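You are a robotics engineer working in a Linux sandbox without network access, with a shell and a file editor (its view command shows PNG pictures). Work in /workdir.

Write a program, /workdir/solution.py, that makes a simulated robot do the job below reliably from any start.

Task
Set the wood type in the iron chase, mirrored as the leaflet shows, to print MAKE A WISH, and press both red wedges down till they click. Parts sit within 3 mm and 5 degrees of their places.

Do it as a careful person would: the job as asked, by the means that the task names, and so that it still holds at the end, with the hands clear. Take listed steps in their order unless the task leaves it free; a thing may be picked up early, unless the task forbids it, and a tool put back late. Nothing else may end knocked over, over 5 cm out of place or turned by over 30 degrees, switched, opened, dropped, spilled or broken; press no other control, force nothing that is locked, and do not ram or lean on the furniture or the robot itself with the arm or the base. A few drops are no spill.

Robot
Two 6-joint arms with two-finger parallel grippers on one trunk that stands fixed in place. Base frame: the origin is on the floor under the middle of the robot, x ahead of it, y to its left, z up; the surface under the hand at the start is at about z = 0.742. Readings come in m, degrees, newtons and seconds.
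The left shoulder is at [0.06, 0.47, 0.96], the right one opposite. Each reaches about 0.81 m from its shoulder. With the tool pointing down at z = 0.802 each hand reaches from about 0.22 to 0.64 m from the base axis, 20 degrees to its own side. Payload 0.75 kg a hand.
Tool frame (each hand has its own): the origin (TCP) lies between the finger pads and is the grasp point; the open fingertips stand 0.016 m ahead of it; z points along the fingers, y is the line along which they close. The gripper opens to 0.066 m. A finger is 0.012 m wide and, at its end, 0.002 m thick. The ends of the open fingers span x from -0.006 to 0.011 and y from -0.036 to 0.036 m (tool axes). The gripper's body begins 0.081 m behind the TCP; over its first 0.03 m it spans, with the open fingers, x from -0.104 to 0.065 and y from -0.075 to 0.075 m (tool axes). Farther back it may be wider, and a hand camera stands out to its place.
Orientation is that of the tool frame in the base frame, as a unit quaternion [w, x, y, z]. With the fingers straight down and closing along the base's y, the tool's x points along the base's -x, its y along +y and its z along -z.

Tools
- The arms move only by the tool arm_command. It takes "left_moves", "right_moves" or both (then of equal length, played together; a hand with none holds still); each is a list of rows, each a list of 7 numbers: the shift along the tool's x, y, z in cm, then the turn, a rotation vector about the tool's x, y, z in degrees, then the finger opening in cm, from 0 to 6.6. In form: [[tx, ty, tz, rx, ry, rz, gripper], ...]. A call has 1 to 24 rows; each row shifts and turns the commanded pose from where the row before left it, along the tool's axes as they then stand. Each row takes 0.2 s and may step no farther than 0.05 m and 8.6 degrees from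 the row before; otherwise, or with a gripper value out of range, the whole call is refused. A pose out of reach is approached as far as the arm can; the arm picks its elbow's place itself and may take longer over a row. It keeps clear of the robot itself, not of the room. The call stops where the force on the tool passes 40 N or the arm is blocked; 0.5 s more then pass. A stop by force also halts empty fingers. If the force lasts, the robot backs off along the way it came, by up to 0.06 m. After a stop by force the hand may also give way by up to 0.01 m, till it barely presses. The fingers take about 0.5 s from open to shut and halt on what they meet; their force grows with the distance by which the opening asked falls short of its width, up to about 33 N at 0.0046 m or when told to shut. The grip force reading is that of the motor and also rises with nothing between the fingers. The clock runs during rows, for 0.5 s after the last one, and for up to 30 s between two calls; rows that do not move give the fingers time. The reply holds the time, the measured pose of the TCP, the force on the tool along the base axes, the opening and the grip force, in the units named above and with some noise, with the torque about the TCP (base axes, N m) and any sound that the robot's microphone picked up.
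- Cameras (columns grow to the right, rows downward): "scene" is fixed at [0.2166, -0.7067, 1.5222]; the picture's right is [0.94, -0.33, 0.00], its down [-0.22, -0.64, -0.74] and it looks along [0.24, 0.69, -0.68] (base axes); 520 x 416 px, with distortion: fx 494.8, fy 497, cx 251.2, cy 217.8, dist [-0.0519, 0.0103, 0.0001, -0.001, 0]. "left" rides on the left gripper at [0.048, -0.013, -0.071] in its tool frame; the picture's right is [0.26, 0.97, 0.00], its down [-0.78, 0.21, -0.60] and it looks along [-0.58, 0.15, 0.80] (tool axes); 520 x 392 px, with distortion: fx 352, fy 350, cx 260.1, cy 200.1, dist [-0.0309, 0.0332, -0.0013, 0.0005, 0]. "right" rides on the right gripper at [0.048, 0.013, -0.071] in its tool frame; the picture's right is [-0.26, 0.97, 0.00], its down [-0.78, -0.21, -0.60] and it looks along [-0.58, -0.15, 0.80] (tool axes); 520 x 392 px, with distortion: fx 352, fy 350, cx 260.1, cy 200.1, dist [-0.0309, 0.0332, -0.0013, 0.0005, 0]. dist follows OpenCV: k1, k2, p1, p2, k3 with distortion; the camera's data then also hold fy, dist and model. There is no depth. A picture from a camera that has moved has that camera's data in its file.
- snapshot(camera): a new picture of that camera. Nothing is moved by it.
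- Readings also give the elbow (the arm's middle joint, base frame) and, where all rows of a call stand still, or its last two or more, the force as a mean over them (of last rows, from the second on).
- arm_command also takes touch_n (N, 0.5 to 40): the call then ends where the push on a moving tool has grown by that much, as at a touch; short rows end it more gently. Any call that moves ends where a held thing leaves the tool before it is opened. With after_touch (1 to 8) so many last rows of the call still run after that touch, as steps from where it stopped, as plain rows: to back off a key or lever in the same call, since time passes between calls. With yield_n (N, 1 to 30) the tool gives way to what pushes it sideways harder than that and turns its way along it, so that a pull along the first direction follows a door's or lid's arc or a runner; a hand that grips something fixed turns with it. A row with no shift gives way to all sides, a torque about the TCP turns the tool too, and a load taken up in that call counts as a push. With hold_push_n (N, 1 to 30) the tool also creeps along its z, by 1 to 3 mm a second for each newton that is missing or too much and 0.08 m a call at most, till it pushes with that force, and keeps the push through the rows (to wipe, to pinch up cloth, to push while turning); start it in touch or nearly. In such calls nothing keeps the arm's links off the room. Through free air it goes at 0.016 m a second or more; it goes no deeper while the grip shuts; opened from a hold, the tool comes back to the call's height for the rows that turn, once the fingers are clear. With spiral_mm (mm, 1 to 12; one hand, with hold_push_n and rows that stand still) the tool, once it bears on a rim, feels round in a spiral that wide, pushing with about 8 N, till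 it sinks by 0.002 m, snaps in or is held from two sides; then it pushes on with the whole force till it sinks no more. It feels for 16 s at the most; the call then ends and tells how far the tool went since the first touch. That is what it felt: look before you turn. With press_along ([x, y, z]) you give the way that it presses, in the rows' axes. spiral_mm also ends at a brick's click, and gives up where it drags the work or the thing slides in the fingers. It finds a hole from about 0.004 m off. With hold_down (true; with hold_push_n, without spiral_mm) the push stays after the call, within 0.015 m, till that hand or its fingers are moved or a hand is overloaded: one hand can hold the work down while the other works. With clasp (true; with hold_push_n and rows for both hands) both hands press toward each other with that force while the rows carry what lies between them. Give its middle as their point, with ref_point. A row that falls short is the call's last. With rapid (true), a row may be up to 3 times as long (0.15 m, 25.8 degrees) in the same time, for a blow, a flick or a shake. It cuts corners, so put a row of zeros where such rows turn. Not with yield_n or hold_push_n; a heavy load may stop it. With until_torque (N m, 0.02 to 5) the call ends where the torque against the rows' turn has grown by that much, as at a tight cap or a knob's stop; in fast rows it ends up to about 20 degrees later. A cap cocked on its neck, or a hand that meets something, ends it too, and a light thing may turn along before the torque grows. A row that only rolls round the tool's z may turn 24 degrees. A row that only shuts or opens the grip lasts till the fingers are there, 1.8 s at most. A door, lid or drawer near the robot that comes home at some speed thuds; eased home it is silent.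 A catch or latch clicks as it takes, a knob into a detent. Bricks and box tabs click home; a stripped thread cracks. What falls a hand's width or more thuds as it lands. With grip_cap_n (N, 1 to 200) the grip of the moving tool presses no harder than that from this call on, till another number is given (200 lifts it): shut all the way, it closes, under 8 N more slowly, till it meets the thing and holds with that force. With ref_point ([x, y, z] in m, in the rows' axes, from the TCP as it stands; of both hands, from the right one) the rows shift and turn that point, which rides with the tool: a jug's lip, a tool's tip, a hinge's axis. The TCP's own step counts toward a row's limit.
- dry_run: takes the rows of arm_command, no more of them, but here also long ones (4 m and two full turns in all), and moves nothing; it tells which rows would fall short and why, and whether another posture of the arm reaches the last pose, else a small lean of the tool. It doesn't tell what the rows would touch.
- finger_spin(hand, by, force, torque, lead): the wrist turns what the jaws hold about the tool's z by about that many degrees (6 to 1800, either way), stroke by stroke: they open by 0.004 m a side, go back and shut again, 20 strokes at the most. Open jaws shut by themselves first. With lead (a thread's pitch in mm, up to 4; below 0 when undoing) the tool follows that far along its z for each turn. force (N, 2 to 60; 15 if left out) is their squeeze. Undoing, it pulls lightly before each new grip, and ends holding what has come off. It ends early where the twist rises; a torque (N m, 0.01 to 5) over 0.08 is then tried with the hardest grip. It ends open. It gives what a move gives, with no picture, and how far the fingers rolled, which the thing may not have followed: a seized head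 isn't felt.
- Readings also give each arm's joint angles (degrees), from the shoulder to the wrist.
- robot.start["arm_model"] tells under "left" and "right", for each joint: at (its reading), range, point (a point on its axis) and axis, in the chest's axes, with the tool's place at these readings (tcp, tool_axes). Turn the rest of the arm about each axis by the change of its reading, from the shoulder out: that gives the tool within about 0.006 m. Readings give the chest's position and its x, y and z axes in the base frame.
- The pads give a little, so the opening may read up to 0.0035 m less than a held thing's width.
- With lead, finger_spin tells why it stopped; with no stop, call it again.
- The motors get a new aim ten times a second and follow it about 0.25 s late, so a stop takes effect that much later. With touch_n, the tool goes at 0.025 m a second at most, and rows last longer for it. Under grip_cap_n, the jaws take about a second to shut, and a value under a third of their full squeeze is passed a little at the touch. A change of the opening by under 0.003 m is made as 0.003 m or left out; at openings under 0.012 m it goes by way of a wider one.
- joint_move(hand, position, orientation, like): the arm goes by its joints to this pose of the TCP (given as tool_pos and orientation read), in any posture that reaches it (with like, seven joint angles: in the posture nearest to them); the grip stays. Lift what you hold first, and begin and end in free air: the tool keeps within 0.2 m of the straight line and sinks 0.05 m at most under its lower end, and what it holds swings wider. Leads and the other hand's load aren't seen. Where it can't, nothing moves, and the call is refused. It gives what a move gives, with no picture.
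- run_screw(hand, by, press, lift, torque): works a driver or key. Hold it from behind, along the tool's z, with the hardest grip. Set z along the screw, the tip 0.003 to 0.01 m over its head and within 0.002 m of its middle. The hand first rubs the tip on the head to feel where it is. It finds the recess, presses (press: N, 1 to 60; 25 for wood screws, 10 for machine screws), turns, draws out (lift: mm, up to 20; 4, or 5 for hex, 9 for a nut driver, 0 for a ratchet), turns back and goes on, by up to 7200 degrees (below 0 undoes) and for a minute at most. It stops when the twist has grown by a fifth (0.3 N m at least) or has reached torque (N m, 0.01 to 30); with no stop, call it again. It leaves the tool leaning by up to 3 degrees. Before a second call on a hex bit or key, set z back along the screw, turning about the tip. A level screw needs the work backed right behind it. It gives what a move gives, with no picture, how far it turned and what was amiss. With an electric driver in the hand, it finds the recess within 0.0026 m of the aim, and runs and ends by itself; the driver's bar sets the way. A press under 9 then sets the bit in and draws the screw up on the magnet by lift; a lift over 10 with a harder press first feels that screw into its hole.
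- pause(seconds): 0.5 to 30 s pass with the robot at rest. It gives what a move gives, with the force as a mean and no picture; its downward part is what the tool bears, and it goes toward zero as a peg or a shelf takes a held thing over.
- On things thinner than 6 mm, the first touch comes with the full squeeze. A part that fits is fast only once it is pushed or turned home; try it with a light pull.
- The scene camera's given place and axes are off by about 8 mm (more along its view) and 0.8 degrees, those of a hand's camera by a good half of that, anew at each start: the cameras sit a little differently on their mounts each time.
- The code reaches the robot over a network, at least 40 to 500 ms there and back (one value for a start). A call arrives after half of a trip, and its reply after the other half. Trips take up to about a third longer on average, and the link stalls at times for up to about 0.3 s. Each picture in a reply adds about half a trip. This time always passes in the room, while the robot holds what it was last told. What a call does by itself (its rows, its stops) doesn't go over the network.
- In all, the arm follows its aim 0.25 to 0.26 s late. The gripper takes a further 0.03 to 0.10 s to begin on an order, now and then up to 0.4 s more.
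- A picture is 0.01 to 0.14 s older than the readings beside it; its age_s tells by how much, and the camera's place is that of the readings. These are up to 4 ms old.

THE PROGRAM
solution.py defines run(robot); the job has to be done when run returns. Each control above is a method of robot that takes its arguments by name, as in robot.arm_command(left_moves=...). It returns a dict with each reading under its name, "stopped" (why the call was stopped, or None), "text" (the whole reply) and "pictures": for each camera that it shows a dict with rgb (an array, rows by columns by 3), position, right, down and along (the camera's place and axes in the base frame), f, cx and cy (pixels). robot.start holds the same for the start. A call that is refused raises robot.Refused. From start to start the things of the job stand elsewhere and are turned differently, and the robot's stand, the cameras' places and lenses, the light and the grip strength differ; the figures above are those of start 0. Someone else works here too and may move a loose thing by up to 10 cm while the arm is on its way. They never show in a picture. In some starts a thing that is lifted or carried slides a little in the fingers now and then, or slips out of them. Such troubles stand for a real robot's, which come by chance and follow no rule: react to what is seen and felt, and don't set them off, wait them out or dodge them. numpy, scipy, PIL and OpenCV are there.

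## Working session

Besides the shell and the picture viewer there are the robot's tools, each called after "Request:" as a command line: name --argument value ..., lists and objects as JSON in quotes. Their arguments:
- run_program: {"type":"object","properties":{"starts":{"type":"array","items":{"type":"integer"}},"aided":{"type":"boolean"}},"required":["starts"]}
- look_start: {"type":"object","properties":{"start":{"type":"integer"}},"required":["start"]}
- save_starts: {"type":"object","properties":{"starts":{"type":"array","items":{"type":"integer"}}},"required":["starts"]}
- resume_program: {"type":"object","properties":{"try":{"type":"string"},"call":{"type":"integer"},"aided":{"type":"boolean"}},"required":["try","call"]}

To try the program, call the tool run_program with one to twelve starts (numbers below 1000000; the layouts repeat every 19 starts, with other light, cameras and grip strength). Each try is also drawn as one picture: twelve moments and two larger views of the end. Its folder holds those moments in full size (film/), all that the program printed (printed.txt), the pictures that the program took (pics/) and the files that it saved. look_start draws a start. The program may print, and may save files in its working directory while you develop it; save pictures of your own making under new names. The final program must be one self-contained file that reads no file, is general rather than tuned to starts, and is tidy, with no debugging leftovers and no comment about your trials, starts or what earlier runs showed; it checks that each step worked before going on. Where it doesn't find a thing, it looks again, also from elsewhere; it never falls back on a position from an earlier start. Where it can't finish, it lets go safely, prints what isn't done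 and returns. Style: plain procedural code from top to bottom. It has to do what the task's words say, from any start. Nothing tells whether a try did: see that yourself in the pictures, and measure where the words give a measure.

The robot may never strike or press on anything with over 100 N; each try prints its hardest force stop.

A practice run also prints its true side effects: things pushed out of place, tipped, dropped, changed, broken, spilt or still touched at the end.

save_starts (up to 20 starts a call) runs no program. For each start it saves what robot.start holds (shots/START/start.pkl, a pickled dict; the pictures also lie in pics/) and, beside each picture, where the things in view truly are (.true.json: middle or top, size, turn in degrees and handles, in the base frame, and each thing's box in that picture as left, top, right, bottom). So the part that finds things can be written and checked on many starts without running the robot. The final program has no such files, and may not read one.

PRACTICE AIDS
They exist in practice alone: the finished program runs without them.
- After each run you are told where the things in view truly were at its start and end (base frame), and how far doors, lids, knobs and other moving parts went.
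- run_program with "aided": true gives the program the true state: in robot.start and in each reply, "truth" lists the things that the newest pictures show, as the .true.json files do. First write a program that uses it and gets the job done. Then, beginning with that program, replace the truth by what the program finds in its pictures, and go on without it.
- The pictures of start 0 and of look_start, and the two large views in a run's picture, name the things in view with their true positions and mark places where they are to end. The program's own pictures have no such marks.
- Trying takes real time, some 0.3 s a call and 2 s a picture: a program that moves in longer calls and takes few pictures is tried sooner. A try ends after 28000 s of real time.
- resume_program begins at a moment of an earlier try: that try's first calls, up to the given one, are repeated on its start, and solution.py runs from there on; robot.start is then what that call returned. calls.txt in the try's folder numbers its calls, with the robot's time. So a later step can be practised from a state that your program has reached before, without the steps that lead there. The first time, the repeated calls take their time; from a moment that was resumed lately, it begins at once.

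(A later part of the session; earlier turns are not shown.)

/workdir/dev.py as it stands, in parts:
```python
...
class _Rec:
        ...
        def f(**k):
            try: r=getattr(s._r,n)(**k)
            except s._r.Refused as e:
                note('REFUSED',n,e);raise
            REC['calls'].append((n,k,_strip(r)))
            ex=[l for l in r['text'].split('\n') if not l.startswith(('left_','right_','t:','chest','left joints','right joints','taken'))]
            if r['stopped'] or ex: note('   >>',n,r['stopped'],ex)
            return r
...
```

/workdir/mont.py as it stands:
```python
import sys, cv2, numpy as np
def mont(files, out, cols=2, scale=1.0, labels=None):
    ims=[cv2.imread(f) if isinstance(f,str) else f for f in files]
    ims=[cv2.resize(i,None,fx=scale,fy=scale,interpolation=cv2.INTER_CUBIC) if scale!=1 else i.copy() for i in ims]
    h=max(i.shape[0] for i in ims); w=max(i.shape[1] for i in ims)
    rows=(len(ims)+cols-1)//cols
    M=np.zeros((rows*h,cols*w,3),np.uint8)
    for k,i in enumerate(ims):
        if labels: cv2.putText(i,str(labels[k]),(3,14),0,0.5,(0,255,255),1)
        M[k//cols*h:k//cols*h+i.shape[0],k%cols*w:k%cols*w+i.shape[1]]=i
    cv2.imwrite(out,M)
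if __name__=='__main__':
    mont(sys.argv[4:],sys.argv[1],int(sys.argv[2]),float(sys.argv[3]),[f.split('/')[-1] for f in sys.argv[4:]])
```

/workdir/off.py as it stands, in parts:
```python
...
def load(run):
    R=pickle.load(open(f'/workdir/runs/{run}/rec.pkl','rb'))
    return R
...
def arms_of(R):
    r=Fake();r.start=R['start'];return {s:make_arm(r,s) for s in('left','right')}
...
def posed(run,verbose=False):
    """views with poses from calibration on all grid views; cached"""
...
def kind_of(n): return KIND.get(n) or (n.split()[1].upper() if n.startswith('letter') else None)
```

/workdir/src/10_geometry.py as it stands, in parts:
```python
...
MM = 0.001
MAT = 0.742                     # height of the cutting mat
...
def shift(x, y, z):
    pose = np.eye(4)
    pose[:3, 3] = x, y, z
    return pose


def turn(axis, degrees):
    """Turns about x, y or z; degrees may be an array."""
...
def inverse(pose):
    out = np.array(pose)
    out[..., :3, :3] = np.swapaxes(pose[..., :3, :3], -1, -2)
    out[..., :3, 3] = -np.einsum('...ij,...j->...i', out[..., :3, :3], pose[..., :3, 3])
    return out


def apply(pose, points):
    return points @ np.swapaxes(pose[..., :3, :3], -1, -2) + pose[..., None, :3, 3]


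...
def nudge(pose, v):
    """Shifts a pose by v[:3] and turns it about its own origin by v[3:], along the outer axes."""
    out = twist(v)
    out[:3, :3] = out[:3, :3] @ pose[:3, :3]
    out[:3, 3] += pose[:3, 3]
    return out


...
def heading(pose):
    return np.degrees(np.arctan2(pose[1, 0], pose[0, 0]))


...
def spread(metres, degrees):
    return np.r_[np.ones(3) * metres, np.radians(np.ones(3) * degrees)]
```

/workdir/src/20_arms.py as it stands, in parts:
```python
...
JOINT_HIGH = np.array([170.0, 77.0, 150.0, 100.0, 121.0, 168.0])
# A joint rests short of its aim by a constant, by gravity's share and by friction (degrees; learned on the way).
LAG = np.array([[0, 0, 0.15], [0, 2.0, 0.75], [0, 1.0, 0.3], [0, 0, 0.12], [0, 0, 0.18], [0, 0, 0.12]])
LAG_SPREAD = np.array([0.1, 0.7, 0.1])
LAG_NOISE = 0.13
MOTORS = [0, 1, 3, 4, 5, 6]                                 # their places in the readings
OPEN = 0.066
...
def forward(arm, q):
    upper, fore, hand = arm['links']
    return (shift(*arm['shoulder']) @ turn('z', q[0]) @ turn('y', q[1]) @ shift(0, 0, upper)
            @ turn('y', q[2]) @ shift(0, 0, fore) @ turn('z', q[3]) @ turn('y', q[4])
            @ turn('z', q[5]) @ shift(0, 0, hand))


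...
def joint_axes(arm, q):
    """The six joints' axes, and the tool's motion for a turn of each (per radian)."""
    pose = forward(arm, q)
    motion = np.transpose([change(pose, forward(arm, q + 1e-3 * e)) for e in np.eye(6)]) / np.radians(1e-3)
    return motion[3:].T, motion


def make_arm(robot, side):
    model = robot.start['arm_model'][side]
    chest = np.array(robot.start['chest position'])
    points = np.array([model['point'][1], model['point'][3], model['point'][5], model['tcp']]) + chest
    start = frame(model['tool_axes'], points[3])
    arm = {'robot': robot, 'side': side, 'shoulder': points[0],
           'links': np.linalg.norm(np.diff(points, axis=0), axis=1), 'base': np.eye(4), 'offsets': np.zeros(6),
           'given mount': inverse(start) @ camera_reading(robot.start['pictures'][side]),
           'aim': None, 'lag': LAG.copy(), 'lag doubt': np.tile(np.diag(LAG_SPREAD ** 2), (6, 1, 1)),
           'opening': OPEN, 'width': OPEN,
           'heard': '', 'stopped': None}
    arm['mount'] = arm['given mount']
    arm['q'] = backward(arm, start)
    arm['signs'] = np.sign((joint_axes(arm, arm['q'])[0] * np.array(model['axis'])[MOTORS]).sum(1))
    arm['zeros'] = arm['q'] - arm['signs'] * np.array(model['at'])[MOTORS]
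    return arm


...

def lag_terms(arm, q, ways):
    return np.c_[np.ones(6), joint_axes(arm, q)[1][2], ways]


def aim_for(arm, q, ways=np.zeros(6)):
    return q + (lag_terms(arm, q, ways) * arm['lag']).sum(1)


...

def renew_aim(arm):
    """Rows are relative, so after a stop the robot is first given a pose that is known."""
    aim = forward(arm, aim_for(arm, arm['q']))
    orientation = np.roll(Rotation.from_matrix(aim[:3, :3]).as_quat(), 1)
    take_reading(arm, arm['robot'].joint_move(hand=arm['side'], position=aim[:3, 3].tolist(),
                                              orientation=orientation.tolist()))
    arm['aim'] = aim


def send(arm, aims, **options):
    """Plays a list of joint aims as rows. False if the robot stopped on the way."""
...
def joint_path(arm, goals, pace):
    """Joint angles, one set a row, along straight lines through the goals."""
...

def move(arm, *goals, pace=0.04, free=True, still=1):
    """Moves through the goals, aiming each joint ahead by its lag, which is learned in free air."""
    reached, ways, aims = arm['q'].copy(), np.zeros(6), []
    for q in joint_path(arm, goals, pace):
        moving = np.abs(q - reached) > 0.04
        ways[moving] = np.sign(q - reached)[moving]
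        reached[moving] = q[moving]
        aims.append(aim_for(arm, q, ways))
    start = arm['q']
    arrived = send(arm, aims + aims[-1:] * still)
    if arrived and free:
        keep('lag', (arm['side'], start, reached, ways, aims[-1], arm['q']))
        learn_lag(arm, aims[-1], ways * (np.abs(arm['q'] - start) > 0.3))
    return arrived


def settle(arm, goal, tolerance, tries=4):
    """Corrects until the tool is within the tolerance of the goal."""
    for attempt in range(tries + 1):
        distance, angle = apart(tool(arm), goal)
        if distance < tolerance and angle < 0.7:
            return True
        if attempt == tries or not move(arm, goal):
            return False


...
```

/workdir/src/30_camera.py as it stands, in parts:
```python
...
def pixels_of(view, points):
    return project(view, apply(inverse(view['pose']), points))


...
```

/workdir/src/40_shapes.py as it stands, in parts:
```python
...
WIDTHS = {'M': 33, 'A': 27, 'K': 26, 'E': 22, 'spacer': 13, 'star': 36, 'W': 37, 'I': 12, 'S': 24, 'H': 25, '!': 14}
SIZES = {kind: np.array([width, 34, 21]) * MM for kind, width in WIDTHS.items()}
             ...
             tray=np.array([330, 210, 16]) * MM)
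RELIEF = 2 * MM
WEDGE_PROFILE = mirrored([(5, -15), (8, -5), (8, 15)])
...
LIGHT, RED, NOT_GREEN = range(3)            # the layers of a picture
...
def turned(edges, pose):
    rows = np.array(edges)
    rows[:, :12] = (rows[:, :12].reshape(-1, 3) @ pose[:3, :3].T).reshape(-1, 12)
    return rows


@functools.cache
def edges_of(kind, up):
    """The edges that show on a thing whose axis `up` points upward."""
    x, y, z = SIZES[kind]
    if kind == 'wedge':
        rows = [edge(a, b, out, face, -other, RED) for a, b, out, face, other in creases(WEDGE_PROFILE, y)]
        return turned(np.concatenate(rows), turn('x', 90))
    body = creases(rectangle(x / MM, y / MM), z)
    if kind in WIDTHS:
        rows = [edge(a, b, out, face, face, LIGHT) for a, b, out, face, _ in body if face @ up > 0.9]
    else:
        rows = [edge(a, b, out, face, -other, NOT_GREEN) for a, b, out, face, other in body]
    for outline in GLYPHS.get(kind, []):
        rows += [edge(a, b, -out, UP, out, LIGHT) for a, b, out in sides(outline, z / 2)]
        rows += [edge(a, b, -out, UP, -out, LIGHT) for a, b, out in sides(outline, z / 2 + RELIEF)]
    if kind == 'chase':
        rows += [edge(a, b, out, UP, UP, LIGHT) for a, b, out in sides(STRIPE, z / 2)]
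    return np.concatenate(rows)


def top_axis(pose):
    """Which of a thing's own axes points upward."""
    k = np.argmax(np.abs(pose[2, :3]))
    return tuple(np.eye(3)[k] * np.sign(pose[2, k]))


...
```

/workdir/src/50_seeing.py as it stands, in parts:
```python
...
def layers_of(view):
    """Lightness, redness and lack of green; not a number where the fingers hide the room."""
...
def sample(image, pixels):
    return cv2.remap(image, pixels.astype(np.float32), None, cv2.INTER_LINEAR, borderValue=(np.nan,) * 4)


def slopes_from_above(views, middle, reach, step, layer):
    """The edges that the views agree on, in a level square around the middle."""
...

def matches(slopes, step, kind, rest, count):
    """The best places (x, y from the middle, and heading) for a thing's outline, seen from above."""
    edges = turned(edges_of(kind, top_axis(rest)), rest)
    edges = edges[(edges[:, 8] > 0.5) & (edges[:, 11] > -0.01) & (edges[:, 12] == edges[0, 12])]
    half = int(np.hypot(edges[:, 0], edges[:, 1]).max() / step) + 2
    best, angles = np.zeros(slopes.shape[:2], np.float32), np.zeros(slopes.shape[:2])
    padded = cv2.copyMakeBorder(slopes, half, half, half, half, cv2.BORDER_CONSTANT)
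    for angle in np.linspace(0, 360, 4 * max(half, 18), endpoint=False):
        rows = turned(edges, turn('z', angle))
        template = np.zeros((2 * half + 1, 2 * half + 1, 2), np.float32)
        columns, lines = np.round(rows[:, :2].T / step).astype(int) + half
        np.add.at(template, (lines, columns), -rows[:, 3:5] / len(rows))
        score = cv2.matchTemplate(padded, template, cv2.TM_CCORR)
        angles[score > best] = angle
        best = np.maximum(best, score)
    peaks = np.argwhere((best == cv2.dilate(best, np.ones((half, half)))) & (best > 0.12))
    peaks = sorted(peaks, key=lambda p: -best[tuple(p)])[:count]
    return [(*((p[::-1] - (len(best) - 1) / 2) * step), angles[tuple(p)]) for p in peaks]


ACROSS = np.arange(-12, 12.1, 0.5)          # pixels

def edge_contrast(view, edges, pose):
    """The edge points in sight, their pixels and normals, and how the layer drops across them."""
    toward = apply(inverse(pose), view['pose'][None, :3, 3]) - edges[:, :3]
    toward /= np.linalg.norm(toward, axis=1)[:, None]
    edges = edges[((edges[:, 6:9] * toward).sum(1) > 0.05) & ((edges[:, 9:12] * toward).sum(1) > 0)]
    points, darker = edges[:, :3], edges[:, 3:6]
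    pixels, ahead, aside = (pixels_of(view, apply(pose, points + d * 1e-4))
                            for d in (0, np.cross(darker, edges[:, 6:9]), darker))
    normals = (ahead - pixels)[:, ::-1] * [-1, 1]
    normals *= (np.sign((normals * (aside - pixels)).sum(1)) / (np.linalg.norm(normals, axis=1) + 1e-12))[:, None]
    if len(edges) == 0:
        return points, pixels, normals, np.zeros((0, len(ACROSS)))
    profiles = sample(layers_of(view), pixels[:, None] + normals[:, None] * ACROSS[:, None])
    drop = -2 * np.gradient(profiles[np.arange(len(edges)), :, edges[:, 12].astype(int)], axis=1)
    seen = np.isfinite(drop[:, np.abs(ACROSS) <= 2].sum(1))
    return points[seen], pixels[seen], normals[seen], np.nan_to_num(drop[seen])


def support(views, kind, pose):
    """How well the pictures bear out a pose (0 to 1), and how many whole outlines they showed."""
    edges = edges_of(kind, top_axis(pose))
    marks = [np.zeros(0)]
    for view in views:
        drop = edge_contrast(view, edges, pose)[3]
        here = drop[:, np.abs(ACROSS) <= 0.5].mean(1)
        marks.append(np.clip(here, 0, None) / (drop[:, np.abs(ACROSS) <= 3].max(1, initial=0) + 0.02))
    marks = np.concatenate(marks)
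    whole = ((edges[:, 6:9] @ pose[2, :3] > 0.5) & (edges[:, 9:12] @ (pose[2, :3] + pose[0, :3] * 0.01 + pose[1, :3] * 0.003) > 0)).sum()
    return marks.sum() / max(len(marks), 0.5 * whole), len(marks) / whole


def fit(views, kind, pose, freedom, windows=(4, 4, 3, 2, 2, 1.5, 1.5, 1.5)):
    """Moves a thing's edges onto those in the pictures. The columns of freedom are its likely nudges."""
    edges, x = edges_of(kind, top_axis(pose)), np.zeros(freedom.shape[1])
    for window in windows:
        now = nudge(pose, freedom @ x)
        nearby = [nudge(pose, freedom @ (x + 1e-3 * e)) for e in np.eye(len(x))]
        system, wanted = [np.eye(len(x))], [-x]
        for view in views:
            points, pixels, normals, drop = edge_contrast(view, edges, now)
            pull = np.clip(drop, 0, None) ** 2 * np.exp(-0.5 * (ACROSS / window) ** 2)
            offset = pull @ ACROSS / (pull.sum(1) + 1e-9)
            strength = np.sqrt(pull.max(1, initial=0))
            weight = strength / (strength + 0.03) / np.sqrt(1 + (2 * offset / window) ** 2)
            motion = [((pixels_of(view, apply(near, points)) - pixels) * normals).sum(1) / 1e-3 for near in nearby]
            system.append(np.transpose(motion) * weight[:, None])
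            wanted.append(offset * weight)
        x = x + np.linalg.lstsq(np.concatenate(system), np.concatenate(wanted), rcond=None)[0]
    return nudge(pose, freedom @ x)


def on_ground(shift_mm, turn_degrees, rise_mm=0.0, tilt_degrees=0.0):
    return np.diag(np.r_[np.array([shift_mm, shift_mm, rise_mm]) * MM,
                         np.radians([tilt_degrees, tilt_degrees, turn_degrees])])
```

```bash
cd /workdir; cat runs/007_start5/log.txt | cut -c1-150; for s in 0 9 12 15 16; do grep -c nogrid runs/007_start$s/log.txt; tail -1 runs/007_start$s/log.txt; done
cat > t.py <<'E'
exec(open('off.py').read())
for s in(0,5,9,12,15,16):
  R=load(f'007_start{s}');A=arms_of(R)
  for side,a in A.items():
    L=[x for n,t,x in R['notes'] if t=='lag' and x[0]==side];out=[]
    for j in range(6):
        M=[x for x in L if abs(x[5][j]-x[1][j])>0.3 and x[3][j]]
        X=np.array([lag_terms(a,x[5],x[3])[j] for x in M]);y=np.array([x[4][j]-x[5][j] for x in M])
        if j not in(1,2,4): X=X[:,[0,2]]
        c=np.linalg.lstsq(X,y,rcond=None)[0];out.append(f'{c} {np.std(y-X@c):.2f}')
    print(s,side[0],'|'.join(out))
E
python3 t.py
```

```text
[5] left err [ 3.82  1.49 -3.4 ] innov [-14.58  -8.63   6.81] [-4.23 -0.54  0.16] 0.0
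[7] left err [-1.06  1.53 -0.15] innov [ 1.34 -2.95  1.08] [ 0.19 -0.05 -0.03] 0.1
[9] left err [-0.25  1.44  1.58] innov [-2.23 -1.22  0.09] [-0.22 -0.12  0.1 ] 0.2
[11] left err [ 0.24  0.21 -3.03] innov [ 1.52 -0.6   0.45] [-0.32  0.16  0.03] 0.4
[13] left err [-1.37  0.    2.35] innov [-0.06  0.24  0.32] [-0.1  -0.13  0.02] 0.2
[15] left err [-0.26 -1.39 -0.29] innov [-0.2  -0.18 -0.19] [0.09 0.07 0.14] 0.3
[17] left err [ 0.83 -1.78 -0.44] innov [-0.46 -0.93 -0.56] [-0.04 -0.03 -0.07] 0.7
[19] left err [-2.65  0.06  0.07] innov [-0.54 -0.68 -0.11] [ 0.03 -0.07  0.04] 0.4
[21] left err [ 0.76 -1.41  4.4 ] innov [-0.09  0.23 -0.26] [-0.01 -0.05 -0.14] 0.6
[23] left err [-0.03 -0.3   1.51] innov [0.01 0.14 0.03] [0.01 0.13 0.02] 0.7
[25] left err [-0.29 -0.19 -3.25] innov [0.27 0.2  0.25] [0.03 0.1  0.03] 0.5
[25] [ 0.78  0.43 -0.56 -2.25 -2.14  1.96] [-0.53  2.48 -5.69] [[ 0.04 -0.06  0.06 -0.09 -0.09 -0.04]
 [ 0.    2.02  1.35  1.25  1.06  0.  ]
 [ 0.1   0.69  0.2   0.19  0.16  0.19]]
[29] servo [-1.08  0.54  0.22] [-1.67  0.01 -0.66] [-0.89  0.64 -0.33] [-0.84  0.03 -0.65]
[33] servo [-0.85  2.1  -1.08] [-0.79  0.78 -0.66] [-0.78  1.42 -0.53] [0.05 0.74 0.92]
[37] servo [ 1.23 -1.24  0.36] [ 1.33 -0.78  0.43] [ 1.49 -0.67  0.5 ] [ 0.37 -0.21 -0.07]
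[41] servo [-0.69  1.5  -0.95] [-0.39  1.32 -0.89] [ 0.21  0.64 -0.25] [-0.46  0.09  1.69]
[45] servo [-0.53  1.77 -0.32] [-0.73  0.57 -0.31] [-0.67  0.46 -0.31] [-0.04 -0.31  0.89]
[49] servo [ 0.61 -1.42  3.43] [-1.06 -1.28  0.26] [-1.27 -0.74 -0.59] [ 0.14 -1.21  0.23]
[52] right err [-0.99 -1.27 -6.58] innov [-16.9  -10.14  -4.85] [-0.81 -1.16  0.  ] 0.0
[54] right err [ 1.48 -1.82  0.47] innov [ 0.99 -3.11  0.59] [0.68 0.6  0.19] 0.1
[56] right err [ 0.02 -2.35  1.15] innov [-1.13  1.09 -0.45] [ 0.08 -0.06  0.1 ] 0.2
[58] right err [-0.74  0.6  -1.87] innov [ 0.71  0.07 -0.35] [-0.13  0.09  0.02] 0.3
[60] right err [ 1.33  0.15 -1.35] innov [0.96 1.35 0.33] [-0.12  0.12 -0.03] 0.4
[62] right err [-1.07  1.97  0.92] innov [0.48 0.68 0.3 ] [-0.03 -0.12  0.04] 0.4
[64] right err [ 0.77  1.6  -2.29] innov [ 0.39 -0.17 -0.06] [-0.04  0.13  0.01] 0.3
[66] right err [-2.61  0.53 -1.48] innov [-0.8   0.56 -0.06] [-0.02 -0.06 -0.01] 0.4
[68] right err [ 1.08  0.8  -6.89] innov [ 0.34  0.21 -0.  ] [ 0.04 -0.01 -0.06] 0.6
[70] right err [-0.85  1.74 -2.17] innov [-0.04 -0.02 -0.06] [ 0.13 -0.06  0.07] 0.8
[72] right err [ 1.12 -1.72  4.41] innov [ 0.04 -0.31 -0.02] [ 0.03  0.08 -0.03] 0.6
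[74] right err [-0.09 -0.52  1.69] innov [0.33 0.62 0.78] [-0.17  0.12 -0.04] 0.4
[76] right err [-1.85 -0.02 -2.33] innov [0.37 0.71 0.27] [-0.15  0.04 -0.  ] 0.2
[76] [ 0.18 -0.1  -0.03 -0.72 -1.11  0.31] [-1.86  1.79  3.74] [[-0.02  0.02 -0.1  -0.08 -0.16  0.01]
 [ 0.    2.15  0.8   1.53  0.69  0.  ]
 [ 0.08  0.59  0.25  0.19  0.21  0.17]]
[80] servo [ 1.1  -0.74 -0.28] [-0.71 -0.65 -1.31] [-1.39  0.22 -0.59] [-0.04  0.55  1.21]
[84] servo [ 0.43  0.13 -1.28] [ 0.93  1.53 -0.76] [ 0.54  0.94 -1.97] [0.43 0.67 0.56]
[88] servo [-0.18  0.5  -1.06] [0.09 0.65 0.34] [-0.02  0.45  0.47] [ 0.26  0.34 -0.32]
[92] servo [-2.48 -0.63  0.95] [-1.58  0.17 -0.42] [-1.4   0.26 -0.41] [-0.82  0.81 -0.3 ]
[96] servo [ 0.08 -0.74  1.08] [-0.33  0.63  0.53] [ 0.23 -0.33 -0.16] [-0.29 -0.58 -0.23]
[100] servo [3.04 0.33 0.22] [1.15 1.21 0.57] [1.15 0.52 0.53] [ 0.26  0.43 -0.53]
[101] real 110 cpu 5
0
[99] real 116 cpu 5
0
[99] real 115 cpu 5
0
[101] real 117 cpu 5
0
[99] real 121 cpu 5
1
[97] real 113 cpu 4
0 l [0.07 0.07] 0.11|[0.11 2.21 0.69] 0.27|[-0.12  1.72  0.29] 0.36|[-0.03  0.13] 0.16|[ 0.14 -0.29  0.11] 0.26|[0.06 0.16] 0.24
0 r [-0.07  0.1 ] 0.10|[0.06 2.12 0.71] 0.24|[0.35 2.97 0.45] 0.27|[0.01 0.21] 0.22|[-0.11  1.13  0.11] 0.26|[0.  0.2] 0.18
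5 l [0.03 0.1 ] 0.13|[0.36 2.71 0.7 ] 0.24|[-0.14  1.17  0.29] 0.30|[-0.12  0.16] 0.15|[-0.11  2.96  0.14] 0.20|[0.03 0.09] 0.20
5 r [-0.03  0.09] 0.13|[0.32 2.86 0.64] 0.31|[-0.47 -0.54  0.27] 0.28|[-0.04  0.23] 0.20|[-0.12  1.6   0.13] 0.20|[-0.03  0.14] 0.21
9 l [0.   0.06] 0.12|[-0.04  2.12  0.76] 0.38|[0.36 2.45 0.38] 0.49|[-0.03  0.18] 0.18|[-0.02 -1.18  0.2 ] 0.29|[-0.07  0.21] 0.20
9 r [-0.1   0.07] 0.19|[0.13 2.56 0.63] 0.27|[-0.47 -0.63  0.32] 0.34|[0.   0.16] 0.16|[-0.04 -0.04  0.2 ] 0.22|[0.08 0.2 ] 0.21
12 l [0.1  0.11] 0.25|[0.26 2.66 0.74] 0.27|[0.42 3.2  0.32] 0.27|[-0.08  0.16] 0.18|[-0.05 -0.91  0.11] 0.21|[0.13 0.29] 0.30
12 r [-0.06  0.05] 0.11|[-0.13  1.82  0.7 ] 0.23|[-0.28  0.34  0.36] 0.34|[0.1  0.12] 0.21|[0.01 1.86 0.29] 0.25|[-0.03  0.11] 0.24
15 l [0.05 0.13] 0.17|[0.19 2.64 0.75] 0.35|[-0.6  -1.13  0.42] 0.58|[-0.15  0.24] 0.15|[-0.07  2.49  0.05] 0.30|[0.1  0.19] 0.24
15 r [-0.09  0.15] 0.17|[0.04 1.88 0.61] 0.20|[0.25 3.   0.5 ] 0.22|[0.12 0.21] 0.22|[-0.01  1.01  0.19] 0.22|[-0.12  0.22] 0.29
16 l [-0.04  0.09] 0.18|[0.26 2.49 0.7 ] 0.25|[-0.2   0.91  0.51] 0.38|[-0.08  0.2 ] 0.19|[-0.1   1.18  0.19] 0.30|[0.   0.17] 0.28
16 r [-0.07  0.09] 0.18|[-0.36  1.25  0.68] 0.39|[0.92 5.94 0.52] 0.56|[0.05 0.14] 0.24|[ 0.28 -2.94  0.37] 0.33|[-0.    0.27] 0.28
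```

```bash
cd /workdir && cat > t.py <<'E'
exec(open('off.py').read())
D=[]
for s in(0,5,9,12,15,16):
  R=load(f'007_start{s}');A=arms_of(R)
  for n,t,x in R['notes']:
    if t=='lag': D.append((s,x[0],lag_terms(A[x[0]],x[5],x[3]),x[2]-x[1],x[5]-x[1],x[4]-x[5],x[5]-x[2],x[3]))
for j in range(6):
  for lo,hi in((0,0.04),(0.04,0.12),(0.12,0.4),(0.4,3),(3,400)):
    M=[d for d in D if lo<=abs(d[3][j])<hi and (np.abs(d[3]).max()<4)==(hi<4)]
    if len(M)<5: continue
    X=np.array([d[2][j] for d in M]);y=np.array([d[5][j] for d in M]);e=np.array([d[6][j]*(np.sign(d[3][j]) if hi>0.05 else 1) for d in M])
    X=X[:,1:] if j in(1,2,4) else X[:,[0,2]]
    c=np.linalg.lstsq(X,y,rcond=None)[0]
    print(j,(lo,hi),len(M),c,f'sd {np.std(y-X@c):.2f} overshoot {e.mean():.2f} +- {e.std():.2f}')
E
python3 t.py
```

```text
0 (0, 0.04) 76 [-0.02  0.  ] sd 0.06 overshoot -0.00 +- 0.03
0 (0.04, 0.12) 75 [-0.01  0.13] sd 0.08 overshoot -0.03 +- 0.06
0 (0.12, 0.4) 64 [-0.    0.24] sd 0.10 overshoot -0.14 +- 0.10
0 (3, 400) 214 [-0.02  0.1 ] sd 0.17 overshoot 0.01 +- 0.18
1 (0, 0.04) 24 [2.14 0.  ] sd 0.09 overshoot -0.01 +- 0.03
1 (0.04, 0.12) 51 [2.17 0.71] sd 0.11 overshoot 0.00 +- 0.10
1 (0.12, 0.4) 57 [2.27 0.82] sd 0.19 overshoot -0.09 +- 0.17
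1 (0.4, 3) 84 [2.73 1.  ] sd 0.23 overshoot -0.06 +- 0.25
1 (3, 400) 207 [2.05 0.69] sd 0.35 overshoot 0.03 +- 0.38
2 (0, 0.04) 12 [1.6 0. ] sd 0.17 overshoot -0.01 +- 0.04
2 (0.04, 0.12) 40 [1.42 0.31] sd 0.16 overshoot 0.05 +- 0.14
2 (0.12, 0.4) 66 [1.73 0.43] sd 0.20 overshoot -0.08 +- 0.19
2 (0.4, 3) 98 [1.84 0.51] sd 0.38 overshoot -0.10 +- 0.38
2 (3, 400) 221 [1.57 0.42] sd 0.46 overshoot -0.09 +- 0.48
3 (0, 0.04) 38 [-0.04  0.  ] sd 0.09 overshoot 0.02 +- 0.08
3 (0.04, 0.12) 82 [-0.02  0.14] sd 0.13 overshoot 0.02 +- 0.12
3 (0.12, 0.4) 79 [-0.    0.17] sd 0.16 overshoot -0.00 +- 0.15
3 (0.4, 3) 17 [-0.01  0.23] sd 0.27 overshoot -0.03 +- 0.29
3 (3, 400) 204 [-0.02  0.21] sd 0.21 overshoot -0.03 +- 0.19
4 (0, 0.04) 17 [-0.89  0.  ] sd 0.19 overshoot 0.06 +- 0.16
4 (0.04, 0.12) 47 [1.02 0.1 ] sd 0.19 overshoot 0.06 +- 0.16
4 (0.12, 0.4) 62 [-0.36  0.22] sd 0.21 overshoot -0.02 +- 0.21
4 (0.4, 3) 90 [1.76 0.23] sd 0.28 overshoot -0.04 +- 0.28
4 (3, 400) 208 [-0.08  0.23] sd 0.31 overshoot -0.01 +- 0.32
5 (0, 0.04) 34 [0.1 0. ] sd 0.16 overshoot -0.07 +- 0.17
5 (0.04, 0.12) 61 [-0.    0.14] sd 0.18 overshoot 0.03 +- 0.16
5 (0.12, 0.4) 85 [0.02 0.19] sd 0.20 overshoot 0.01 +- 0.20
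5 (0.4, 3) 36 [0.14 0.22] sd 0.35 overshoot -0.04 +- 0.38
5 (3, 400) 216 [0.01 0.24] sd 0.24 overshoot -0.05 +- 0.25
```

```bash
cd /workdir && cat > t.py <<'E'
exec(open('off.py').read())
D=[]
for s in(0,5,9,12,15,16):
  R=load(f'007_start{s}');A=arms_of(R)
  for n,t,x in R['notes']:
    if t=='lag':
        a=A[x[0]];T=lag_terms(a,x[5],x[3]);T=np.c_[T,T[:,1]*T[:,2]]
        D.append(dict(s=(s,x[0]),T=T,want=x[2]-x[1],got=x[5]-x[1],lag=x[4]-x[5],J=joint_axes(a,x[5])[1],ways=x[3]))
def fitm(S,cols):
    rows=[];y=[]
    for d in S:
        W=(d['J']*np.pi/180)/spread(0.0007,0.17)[:,None];X=np.zeros((6,24))
        for j in range(6): X[j,j*4:j*4+4]=d['T'][j]
        rows.append(W@X);y.append(W@d['lag'])
    X=np.concatenate(rows)[:,cols];y=np.concatenate(y);c=np.zeros(24)
    c[cols]=np.linalg.lstsq(np.r_[X,np.eye(len(cols))*0.5],np.r_[y,np.zeros(len(cols))],rcond=None)[0];return c.reshape(6,4)
def err(S,c): return np.array([d['J'][:3]@np.radians((d['T']*c).sum(1)-d['lag'])*1000 for d in S])
big=[d for d in D if np.abs(d['want']).max()>8];desc=[d for d in D if 0.8<d['want'][1]<3 and np.abs(d['want']).max()<4]
for cols in([2,5,6,9,10,14,17,18,22],[2,4,5,6,7,8,9,10,11,14,16,17,18,22]):
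  for name,S in(('big',big),('desc',desc),('both',big+desc*3)):
    c=fitm(S,cols);print(name,len(S),c.ravel()[cols],'big',err(big,c).std(0),'desc',err(desc,c).mean(0),err(desc,c).std(0))
c=fitm(big+desc*3,cols)
for k in sorted({d['s'] for d in D}): print(k,err([d for d in desc if d['s']==k],c).mean(0),err([d for d in big if d['s']==k],c).mean(0))
E
python3 t.py
```

```text
big 229 [ 0.09  2.22  0.72  1.3   0.37  0.19 -0.69  0.18  0.19] big [1.15 0.99 1.68] desc [-0.87  0.08 -0.41] [0.88 0.75 1.24]
desc 66 [ 0.15  1.45  0.39  1.12  0.18  0.19 -2.02  0.16  0.17] big [1.4  1.25 2.58] desc [-0.22  0.11  0.02] [0.79 0.7  1.12]
both 427 [ 0.11  2.15  0.68  1.45  0.32  0.19 -1.19  0.2   0.18] big [1.19 1.02 1.73] desc [-0.39  0.09 -0.03] [0.84 0.69 1.24]
big 229 [ 0.09  0.23  2.74  0.19 -1.14 -0.78 -1.28  0.4   0.1   0.18  0.    2.27  0.15  0.19] big [1.15 1.03 1.23] desc [-0.24  0.11  0.27] [0.89 0.72 1.1 ]
desc 66 [ 0.15  0.33  1.04  0.33  1.04 -0.35 -0.59 -0.05 -0.68  0.19 -0.15 -0.1   0.04  0.17] big [1.49 1.39 6.37] desc [-0.21  0.11 -0.01] [0.79 0.7  1.08]
both 427 [ 0.1   0.31  2.9   0.26 -1.01 -0.84 -1.49  0.43  0.21  0.18 -0.    1.78  0.17  0.18] big [1.18 1.06 1.22] desc [-0.23  0.11  0.07] [0.85 0.7  1.1 ]
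(0, 'left') [-0.94 -0.14 -0.47] [-0.63 -0.04 -0.81]
(0, 'right') [0.13 0.46 0.86] [-0.47  0.24  0.26]
(5, 'left') [-0.56  0.26  0.77] [0.07 0.38 0.3 ]
(5, 'right') [-0.65  0.54 -0.46] [-0.19  0.06  0.07]
(9, 'left') [-0.21 -0.24  0.23] [ 0.41 -0.01  0.11]
(9, 'right') [-0.48  0.13 -0.52] [-0.08  0.64 -0.12]
(12, 'left') [-0.33 -0.06  0.55] [-0.45 -0.17 -0.5 ]
(12, 'right') [-0.5   0.03 -0.58] [0.25 0.14 0.22]
(15, 'left') [ 1.1  -0.72  0.95] [ 0.01 -0.02 -0.12]
(15, 'right') [-0.25  0.36  0.69] [-0.62  0.06  0.02]
(16, 'left') [-0.33  0.21  0.2 ] [0.09 0.47 0.87]
(16, 'right') [ 0.23  0.28 -1.39] [-0.36 -0.23 -0.95]
```

```bash
cd /workdir && cat > t2.py <<'E'
src=open('t.py').read()
exec(src[:src.index('big=[')])
raw=[]
for s in(0,5,9,12,15,16):
  R=load(f'007_start{s}');A=arms_of(R)
  raw+=[(A[x[0]],x[5]) for n,t,x in R['notes'] if t=='lag']
big=[d for d in D if np.abs(d['want']).max()>8];desc=[d for d in D if 0.8<d['want'][1]<3 and np.abs(d['want']).max()<4]
small=[d for d in D if np.abs(d['want']).max()<0.8]
for back in(0.08,0.12,0.16,0.2):
  for d,(a,q) in zip(D,raw):
    P=forward(a,q);g=d['J'][2]+np.cross(d['J'][3:].T,-back*P[:3,2])[:,2];d['T'][:,1]=g;d['T'][:,3]=g*d['T'][:,2]
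  for cols in([2,4,5,6,7,8,9,10,14,17,18,22],[2,5,7,9,11,14,17,18,22]):
    c=fitm(big+desc*3,cols);print(back,c.ravel()[cols],'big',err(big,c).std(0),'desc',err(desc,c).mean(0),err(desc,c).std(0))
E
python3 t2.py
```

```text
0.08 [ 0.11  0.32  2.91  0.15 -1.25 -0.48 -0.15  0.36  0.18  1.77  0.17  0.18] big [1.15 1.03 1.14] desc [-0.24  0.1   0.08] [0.84 0.7  1.1 ]
0.08 [ 0.11  2.27 -1.57  1.53 -1.35  0.18  0.68  0.17  0.18] big [1.15 1.   1.2 ] desc [-0.32  0.1   0.29] [0.85 0.69 1.19]
0.12 [ 0.11  0.3   2.87  0.12 -1.33 -0.29  0.58  0.35  0.18  2.66  0.17  0.18] big [1.14 1.03 1.1 ] desc [-0.24  0.1   0.09] [0.83 0.7  1.09]
0.12 [ 0.11  2.28 -1.57  1.54 -1.34  0.18  2.21  0.17  0.18] big [1.15 1.01 1.15] desc [-0.3  0.1  0.3] [0.85 0.69 1.18]
0.16 [ 0.11  0.29  2.84  0.1  -1.35 -0.16  1.07  0.34  0.18  6.25  0.17  0.18] big [1.14 1.03 1.1 ] desc [-0.24  0.1   0.1 ] [0.83 0.7  1.09]
0.16 [ 0.11  2.29 -1.58  1.55 -1.34  0.18  6.08  0.17  0.18] big [1.15 1.01 1.15] desc [-0.29  0.1   0.31] [0.85 0.69 1.18]
0.2 [ 0.11  0.28  2.87  0.15 -1.27 -0.26  0.66  0.35  0.18 -0.33  0.2   0.18] big [1.17 1.05 1.18] desc [-0.23  0.09  0.07] [0.81 0.69 1.09]
0.2 [ 0.11  2.32 -1.59  1.49 -1.34  0.18 -0.33  0.19  0.17] big [1.18 1.04 1.23] desc [-0.29  0.1   0.31] [0.84 0.68 1.17]
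```

```bash
cd /workdir && python3 - <<'E'
s=open('src/20_arms.py').read()
a=s.index("# A joint rests short");b=s.index("MOTORS =")
s=s[:a]+'''# A joint rests short of its aim (degrees): it sags and rubs with the hand's lever about it (per m).
SAG = np.array([0, 2.28, 1.54, 0, 2.2, 0])
FRICTION = np.array([0.13, 0, 0, 0.18, 0.17, 0.18])
LOAD_FRICTION = np.array([0, 1.57, 1.34, 0, 0, 0])
'''+s[b:]
s=s.replace("""'aim': None, 'lag': LAG.copy(), 'lag doubt': np.tile(np.diag(LAG_SPREAD ** 2), (6, 1, 1)),
           'opening': OPEN, 'width': OPEN,""","""'aim': None, 'opening': OPEN, 'width': OPEN,""")
a=s.index("def lag_terms");b=s.index("def renew_aim")
s=s[:a]+'''def aim_for(arm, q, ways=0):
    """The aim that brings the joints to rest at q when they come these ways (-1, 0 or 1)."""
    axes, motion = joint_axes(arm, q)
    lever = motion[2] - np.cross(axes, 0.12 * forward(arm, q)[:3, 2])[:, 2]
    return q + SAG * lever + ways * (FRICTION + LOAD_FRICTION * np.abs(lever))


'''+s[b:]
a=s.index("def move(");b=s.index("def settle")
s=s[:a]+'''def move(arm, *goals, pace=0.04, still=1):
    """Moves through the goals, aiming each joint ahead by its lag."""
    reached, ways, aims = arm['q'].copy(), np.zeros(6), []
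    for q in joint_path(arm, goals, pace):
        moving = np.abs(q - reached) > 0.04
        ways[moving] = np.sign(q - reached)[moving]
        reached[moving] = q[moving]
        aims.append(aim_for(arm, q, ways))
    return send(arm, aims + aims[-1:] * still)


'''+s[b:]
open('src/20_arms.py','w').write(s)

s=open('src/50_seeing.py').read()
a=s.index("def edge_contrast");b=s.index("def fit(")
s=s[:a]+'''def edge_contrast(view, edges, pose):
    """The edges in sight, their pixels and normals, how the layer drops across them and the redness beside."""
    toward = apply(inverse(pose), view['pose'][None, :3, 3]) - edges[:, :3]
    toward /= np.linalg.norm(toward, axis=1)[:, None]
    edges = edges[((edges[:, 6:9] * toward).sum(1) > 0.05) & ((edges[:, 9:12] * toward).sum(1) > 0)]
    pixels, ahead, aside = (pixels_of(view, apply(pose, edges[:, :3] + d * 1e-4))
                            for d in (0, np.cross(edges[:, 3:6], edges[:, 6:9]), edges[:, 3:6]))
    normals = (ahead - pixels)[:, ::-1] * [-1, 1]
    normals *= (np.sign((normals * (aside - pixels)).sum(1)) / (np.linalg.norm(normals, axis=1) + 1e-12))[:, None]
    profiles = np.zeros((0, len(ACROSS), 3))
    if len(edges):
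        profiles = sample(layers_of(view), pixels[:, None] + normals[:, None] * ACROSS[:, None])
    drop = -2 * np.gradient(profiles[np.arange(len(edges)), :, edges[:, 12].astype(int)], axis=1)
    seen = np.isfinite(drop[:, np.abs(ACROSS) <= 2].sum(1))
    redness = profiles[:, np.searchsorted(ACROSS, -1.5), RED]
    return edges[seen], pixels[seen], normals[seen], np.nan_to_num(drop[seen]), redness[seen]


def support(views, kind, pose):
    """How well the pictures bear out a pose on all its sides (0 to 1), and how many outlines' worth they show."""
    edges = edges_of(kind, top_axis(pose))
    low, high = (0.15, 3) if kind == 'wedge' else (-0.4, 0.2) if kind in WIDTHS else (-3, 3)
    sums, counts = np.zeros(6), np.zeros(6)
    for view in views:
        seen, _, _, drop, redness = edge_contrast(view, edges, pose)
        marks = np.clip(drop[:, np.abs(ACROSS) <= 0.5].mean(1), 0, None) * (redness > low) * (redness < high)
        marks /= drop[:, np.abs(ACROSS) <= 3].max(1, initial=0) + 0.02
        side = np.argmax(np.c_[seen[:, 3:6], -seen[:, 3:6]], 1)
        sums, counts = sums + np.bincount(side, marks, 6), counts + np.bincount(side, minlength=6)
    whole = len(seen_from_above(kind, pose))
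    mean = sums.sum() / max(counts.sum(), 0.6 * whole)
    worst = ((sums + 3 * mean) / (counts + 3)).min()
    return 0.7 * mean + 0.3 * worst, counts.sum() / whole


'''+s[b:]
s=s.replace("""            points, pixels, normals, drop = edge_contrast(view, edges, now)
""","""            seen, pixels, normals, drop, _ = edge_contrast(view, edges, now)
""").replace("""            motion = [((pixels_of(view, apply(near, points)) - pixels) * normals).sum(1) / 1e-3 for near in nearby]
            system.append(np.transpose(motion) * weight[:, None])""","""            motion = ((pixels_of(view, apply(nearby, seen[:, :3])) - pixels) * normals).sum(-1) / 1e-3
            system.append(motion.T * weight[:, None])""").replace("nearby = [nudge(pose, freedom @ (x + 1e-3 * e)) for e in np.eye(len(x))]","nearby = np.array([nudge(pose, freedom @ (x + 1e-3 * e)) for e in np.eye(len(x))])")
s=s.replace('''def matches(slopes, step, kind, rest, count):
    """The best places (x, y from the middle, and heading) for a thing's outline, seen from above."""
    edges = turned(edges_of(kind, top_axis(rest)), rest)
    edges = edges[(edges[:, 8] > 0.5) & (edges[:, 11] > -0.01) & (edges[:, 12] == edges[0, 12])]
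''','''def seen_from_above(kind, pose):
    edges = turned(edges_of(kind, top_axis(pose)), pose)
    return edges[(edges[:, 8] > 0.5) & (edges[:, 9:12] @ [0.11, 0.07, 1] > 0)]


def matches(slopes, step, kind, rest, count):
    """The best places (x, y from the middle, and heading) for a thing's outline, seen from above."""
    edges = seen_from_above(kind, rest)
    edges = edges[edges[:, 12] == edges[0, 12]]
''')
open('src/50_seeing.py','w').write(s)
s=open('src/40_shapes.py').read()
print(s[s.index('def edges_of'):][:300])
E
cat > src/55_finding.py <<'E'


UPRIGHT = np.eye(4)
LYING = turn('y', 90)


def extent(kind, pose):
    """Half a thing's size along the base axes."""
    return np.abs(pose[:3, :3]) @ SIZES[kind] / 2


def inside(kind, pose, points, border=0.0):
    """Whether points lie over a thing that stands upright."""
    return (np.abs(apply(inverse(pose), points)[..., :2]) < SIZES[kind][:2] / 2 + border).all(-1)


def ground_at(scene, place):
    over_tray = 'tray' in scene and inside('tray', scene['tray'], np.array([[place[0], place[1], MAT]]))[0]
    return MAT + TRAY_FLOOR * over_tray


def views_of(views, place):
    """The pictures that show a place from not too far."""
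    def shows(view):
        x, y = pixels_of(view, place[None])[0]
        return 0 < x < view['rgb'].shape[1] and 0 < y < view['rgb'].shape[0] and \
            0.04 < apply(inverse(view['pose']), place[None])[0, 2] < 0.45
    return [view for view in views if shows(view)]


def candidates(scene, views, kinds, middle, reach, rest=UPRIGHT, count=3):
    """Poses that the pictures suggest for these kinds in a square, each as (support, kind, pose)."""
    found, slopes = [], {}
    for kind in kinds:
        layer = int(edges_of(kind, top_axis(rest))[0, 12])
        step = 4 * MM if layer == NOT_GREEN else 1.4 * MM
        half = extent(kind, rest)[2]
        for ground in (MAT, MAT + TRAY_FLOOR) if 'tray' in scene else (MAT,):
            key = (layer, round(ground + 2 * half, 3))
            if key not in slopes:
                slopes[key] = slopes_from_above(views, np.r_[middle[:2], key[1] + MM], reach, step, layer)
            for x, y, angle in matches(slopes[key], step, kind, rest, count):
                place = np.array([middle[0] + x, middle[1] + y, ground + half])
                if ground_at(scene, place) == ground:
                    near = views_of(views, place)
                    turns = (0, 90, 180, 270) if kind == 'wedge' else (0, 180) if kind == 'chase' else (0,)
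                    for extra in turns:
                        pose = shift(*place) @ turn('z', angle + extra) @ rest
                        pose = fit(near, kind, pose, on_ground(4, 5, 0.7 * (layer != NOT_GREEN)))
                        found.append((support(near, kind, pose)[0], kind, pose))
    return sorted(found, key=lambda f: -f[0])
E
sed -i 's/^RELIEF = 2 \* MM/RELIEF = 2 * MM\nTRAY_FLOOR = 10 * MM/' src/40_shapes.py
cat > t.py <<'E'
exec(open('off.py').read())
for s in sys.argv[1:]:
  V,A,T=posed(f'007_start{s}');sc={};t0=time.time()
  for k,mid in(('chase',(0.45,0.2)),('tray',(0.45,-0.08))):
    C=candidates({},[v for v in V if k=='tray' or v['side']=='left'],[k],np.array(mid),0.3);sc[k]=C[0][2]
    print(s,k,[round(float(c[0]),2) for c in C],C[0][2][:2,3]*1000+[14,15],round(heading(C[0][2]),2),round(time.time()-t0,1))
  C=candidates(sc,V,list(WIDTHS),np.array([0.42,-0.08]),0.32)+candidates(sc,V,['wedge'],np.array([0.42,-0.08]),0.32,LYING)
  print('time',time.time()-t0)
  for k in list(WIDTHS)+['wedge']:
    out=[]
    for c in [c for c in C if c[1]==k][:8 if k=='wedge' else 4]:
        t=min([t for t in T if kind_of(t['name']) in SIZES],key=lambda t:np.linalg.norm(np.array(t['centre'][:2])-c[2][:2,3]-[0.014,0.015]))
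        d=np.linalg.norm(np.array(t['centre'][:2])-c[2][:2,3]-[0.014,0.015])*1000
        out.append(f"{c[0]:.2f}{'*' if kind_of(t['name'])==k and d<1.5 else '('+kind_of(t['name'])[:2]+'%.0f)'%d}")
    print('  ',k,*out,end=';')
  print()
E
(python3 t.py 0 5 9 > /tmp/l.txt &  python3 t.py 12 15 16 > /tmp/r.txt; wait); cat /tmp/l.txt /tmp/r.txt
```

```text
def edges_of(kind, up):
    """The edges that show on a thing whose axis `up` points upward."""
    x, y, z = SIZES[kind]
    if kind == 'wedge':
        rows = [edge(a, b, out, face, -other, RED) for a, b, out, face, other in creases(WEDGE_PROFILE, y)]
        return turned(np.concatenate(rows), tu
0 chase [0.43, 0.31, 0.3, 0.2, 0.14, 0.12] [473.83 185.19] -90.01 1.0
0 tray [0.57, 0.2, 0.12] [ 453.74 -115.07] 89.91 1.9
time 45.700801849365234
   M 0.56* 0.32(K4) 0.31(W1) 0.24(I11);   A 0.70* 0.43* 0.43(W6) 0.21(st4);   K 0.64* 0.52(H0) 0.32(I7) 0.26(W6);   E 0.60* 0.37(S0) 0.32(K7) 0.29(I6);   spacer 0.72(I0) 0.70* 0.49(st11) 0.49(!0);   star 0.76* 0.35(W0) 0.31(A3) 0.25(I10);   W 0.59* 0.38(A6) 0.37(st0) 0.34(M1);   I 0.71* 0.49(K8) 0.42(!0) 0.28(ch76);   S 0.69* 0.41(E0) 0.29(K1) 0.27(I5);   H 0.67* 0.42(K1) 0.36(M4) 0.29(I7);   ! 0.66* 0.61(I0) 0.42(K7) 0.39(ch55);   wedge 0.67* 0.63* 0.37(we2) 0.35(we2) 0.00(we60) 0.00(A60) 0.00(we60) 0.00(A60);
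5 chase [0.49, 0.32, 0.32, 0.25, 0.23, 0.23] [523.89 185.06] -89.98 0.8
5 tray [0.57, 0.27, 0.19] [ 504.26 -115.18] -90.0 1.9
time 50.89548373222351
   M 0.56* 0.32(H4) 0.30(W1) 0.26(E6);   A 0.69* 0.65* 0.44(W6) 0.39(H0);   K 0.63* 0.50(H0) 0.37(E2) 0.31(W6);   E 0.72* 0.34(S0) 0.32(M6) 0.29(!4);   spacer 0.79* 0.55(A175) 0.53(I0) 0.50(!0);   star 0.66* 0.38(W0) 0.26(A3) 0.24(E6);   W 0.70* 0.33(A6) 0.32(A6) 0.29(st0);   I 0.63* 0.48(H7) 0.46(K8) 0.45(H7);   S 0.71* 0.43(E0) 0.26(H7) 0.26(A7);   H 0.68* 0.46(K0) 0.41(M4) 0.39(E1);   ! 0.69* 0.49(I0) 0.42(W12) 0.38(H7);   wedge 0.46* 0.45* 0.23(we2) 0.21(we2) 0.00(A61) 0.00(A60) 0.00(A60) 0.00(A59);
9 chase [0.47, 0.33, 0.3, 0.29, 0.22, 0.17] [473.88 234.92] -90.02 0.9
9 tray [0.56, 0.12, 0.07] [454.04 -65.17] -90.01 1.8
time 46.91940641403198
   M 0.62* 0.33(H4) 0.31(W1) 0.27(K4);   A 0.72* 0.71* 0.44(K0) 0.43(W6);   K 0.73* 0.52(H0) 0.37(A0) 0.27(W5);   E 0.72* 0.48(H2) 0.39(S0) 0.28(W6);   spacer 0.82* 0.59(!0) 0.49(ch55) 0.45(st11);   star 0.76* 0.36(W1) 0.29(H4) 0.28(K5);   W 0.67* 0.33(st0) 0.30(M1) 0.27(H4);   I 0.66* 0.56(H7) 0.51(K8) 0.49(!0);   S 0.76* 0.40(E0) 0.30(H7) 0.28(K1);   H 0.63* 0.46(K0) 0.28(W6) 0.26(!7);   ! 0.74* 0.53(I0) 0.47(H7) 0.42(K7);   wedge 0.63* 0.60* 0.29* 0.22* 0.00(H1) 0.00(H3) 0.00(H3) 0.00(H1);
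12 chase [0.51, 0.37, 0.28, 0.26, 0.21, 0.16] [473.93 234.7 ] -90.02 1.2
12 tray [0.6, 0.16, 0.12] [454.07 -64.96] -89.99 2.4
time 48.53508377075195
   M 0.63* 0.37(H4) 0.30(W1) 0.26(K4);   A 0.70* 0.69* 0.44(W6) 0.40(H0);   K 0.61* 0.49(H0) 0.36(A0) 0.31(I8);   E 0.70* 0.36(S0) 0.32(K8) 0.30(I6);   spacer 0.81* 0.76(I0) 0.56(!0) 0.47(ch54);   star 0.75* 0.39(W0) 0.26(E6) 0.25(H5);   W 0.68* 0.33(st0) 0.32(M1) 0.27(H4);   I 0.78* 0.52(H7) 0.48(!0) 0.43(H7);   S 0.74* 0.37(E0) 0.32(M5) 0.28(H7);   H 0.68* 0.44(K1) 0.40(M4) 0.30(I7);   ! 0.72* 0.61(I0) 0.42(H7) 0.38(E4);   wedge 0.56* 0.51* 0.25(we2) 0.23(we3) 0.00(A62) 0.00(A61) 0.00(A62) 0.00(A61);
15 chase [0.46, 0.36, 0.28, 0.2, 0.15, 0.13] [473.78 185.33] -89.99 0.8
15 tray [0.59, 0.2, 0.12] [ 453.93 -114.97] -90.01 1.8
time 47.40774750709534
   M 0.55* 0.35(H4) 0.32(W1) 0.30(K3);   A 0.67* 0.65* 0.47(W6) 0.24(st3);   K 0.60* 0.48(H0) 0.35(I8) 0.26(W5);   E 0.64* 0.38(K2) 0.33(S1) 0.29(W7);   spacer 0.81* 0.64(I0) 0.62(ch54) 0.46(W12);   star 0.72* 0.38(W1) 0.27(A3) 0.25(K3);   W 0.66* 0.35(A6) 0.29(M1) 0.24(K3);   I 0.70* 0.53(K8) 0.40(!1) 0.35(sp0);   S 0.70* 0.32(E1) 0.29(K6) 0.25(W13);   H 0.65* 0.46(K1) 0.38(M4) 0.32(I8);   ! 0.64* 0.56(I0) 0.42(K7) 0.37(H7);   wedge 0.39* 0.36* 0.33* 0.32* 0.21* 0.19* 0.12* 0.07*;
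16 chase [0.58, 0.44, 0.3, 0.22, 0.19, 0.13] [473.92 335.24] -89.97 0.8
16 tray [0.49, 0.22, 0.16] [454.1   34.88] -90.02 2.0
time 46.5622935295105
   M 0.63(!12) 0.35(K47) 0.33(W50) 0.31(H53);   A 0.71(M12) 0.69(A50) 0.46(W46) 0.46(K50);   K 0.72(K50) 0.46(H50) 0.37(A50) 0.34(M11);   E 0.74(W30) 0.37(S50) 0.35(!14) 0.33(K43);   spacer 0.74(sp50) 0.54(S12) 0.47(K56) 0.47(we55);   star 0.72(we46) 0.42(W50) 0.31(K48) 0.26(A47);   W 0.70(W50) 0.33(M18) 0.33(we46) 0.31(!12);   I 0.62(K9) 0.52(K56) 0.49(S12) 0.48(!23);   S 0.71(S50) 0.49(W31) 0.33(!13) 0.33(K51);   H 0.62(H50) 0.48(K51) 0.40(!16) 0.30(A50);   ! 0.69(S12) 0.52(K9) 0.41(K56) 0.39(H44);   wedge 0.67(sp13) 0.60(sp14) 0.58(we50) 0.53(we51) 0.36(we49) 0.35(we49) 0.24(sp15) 0.23(sp14);
```

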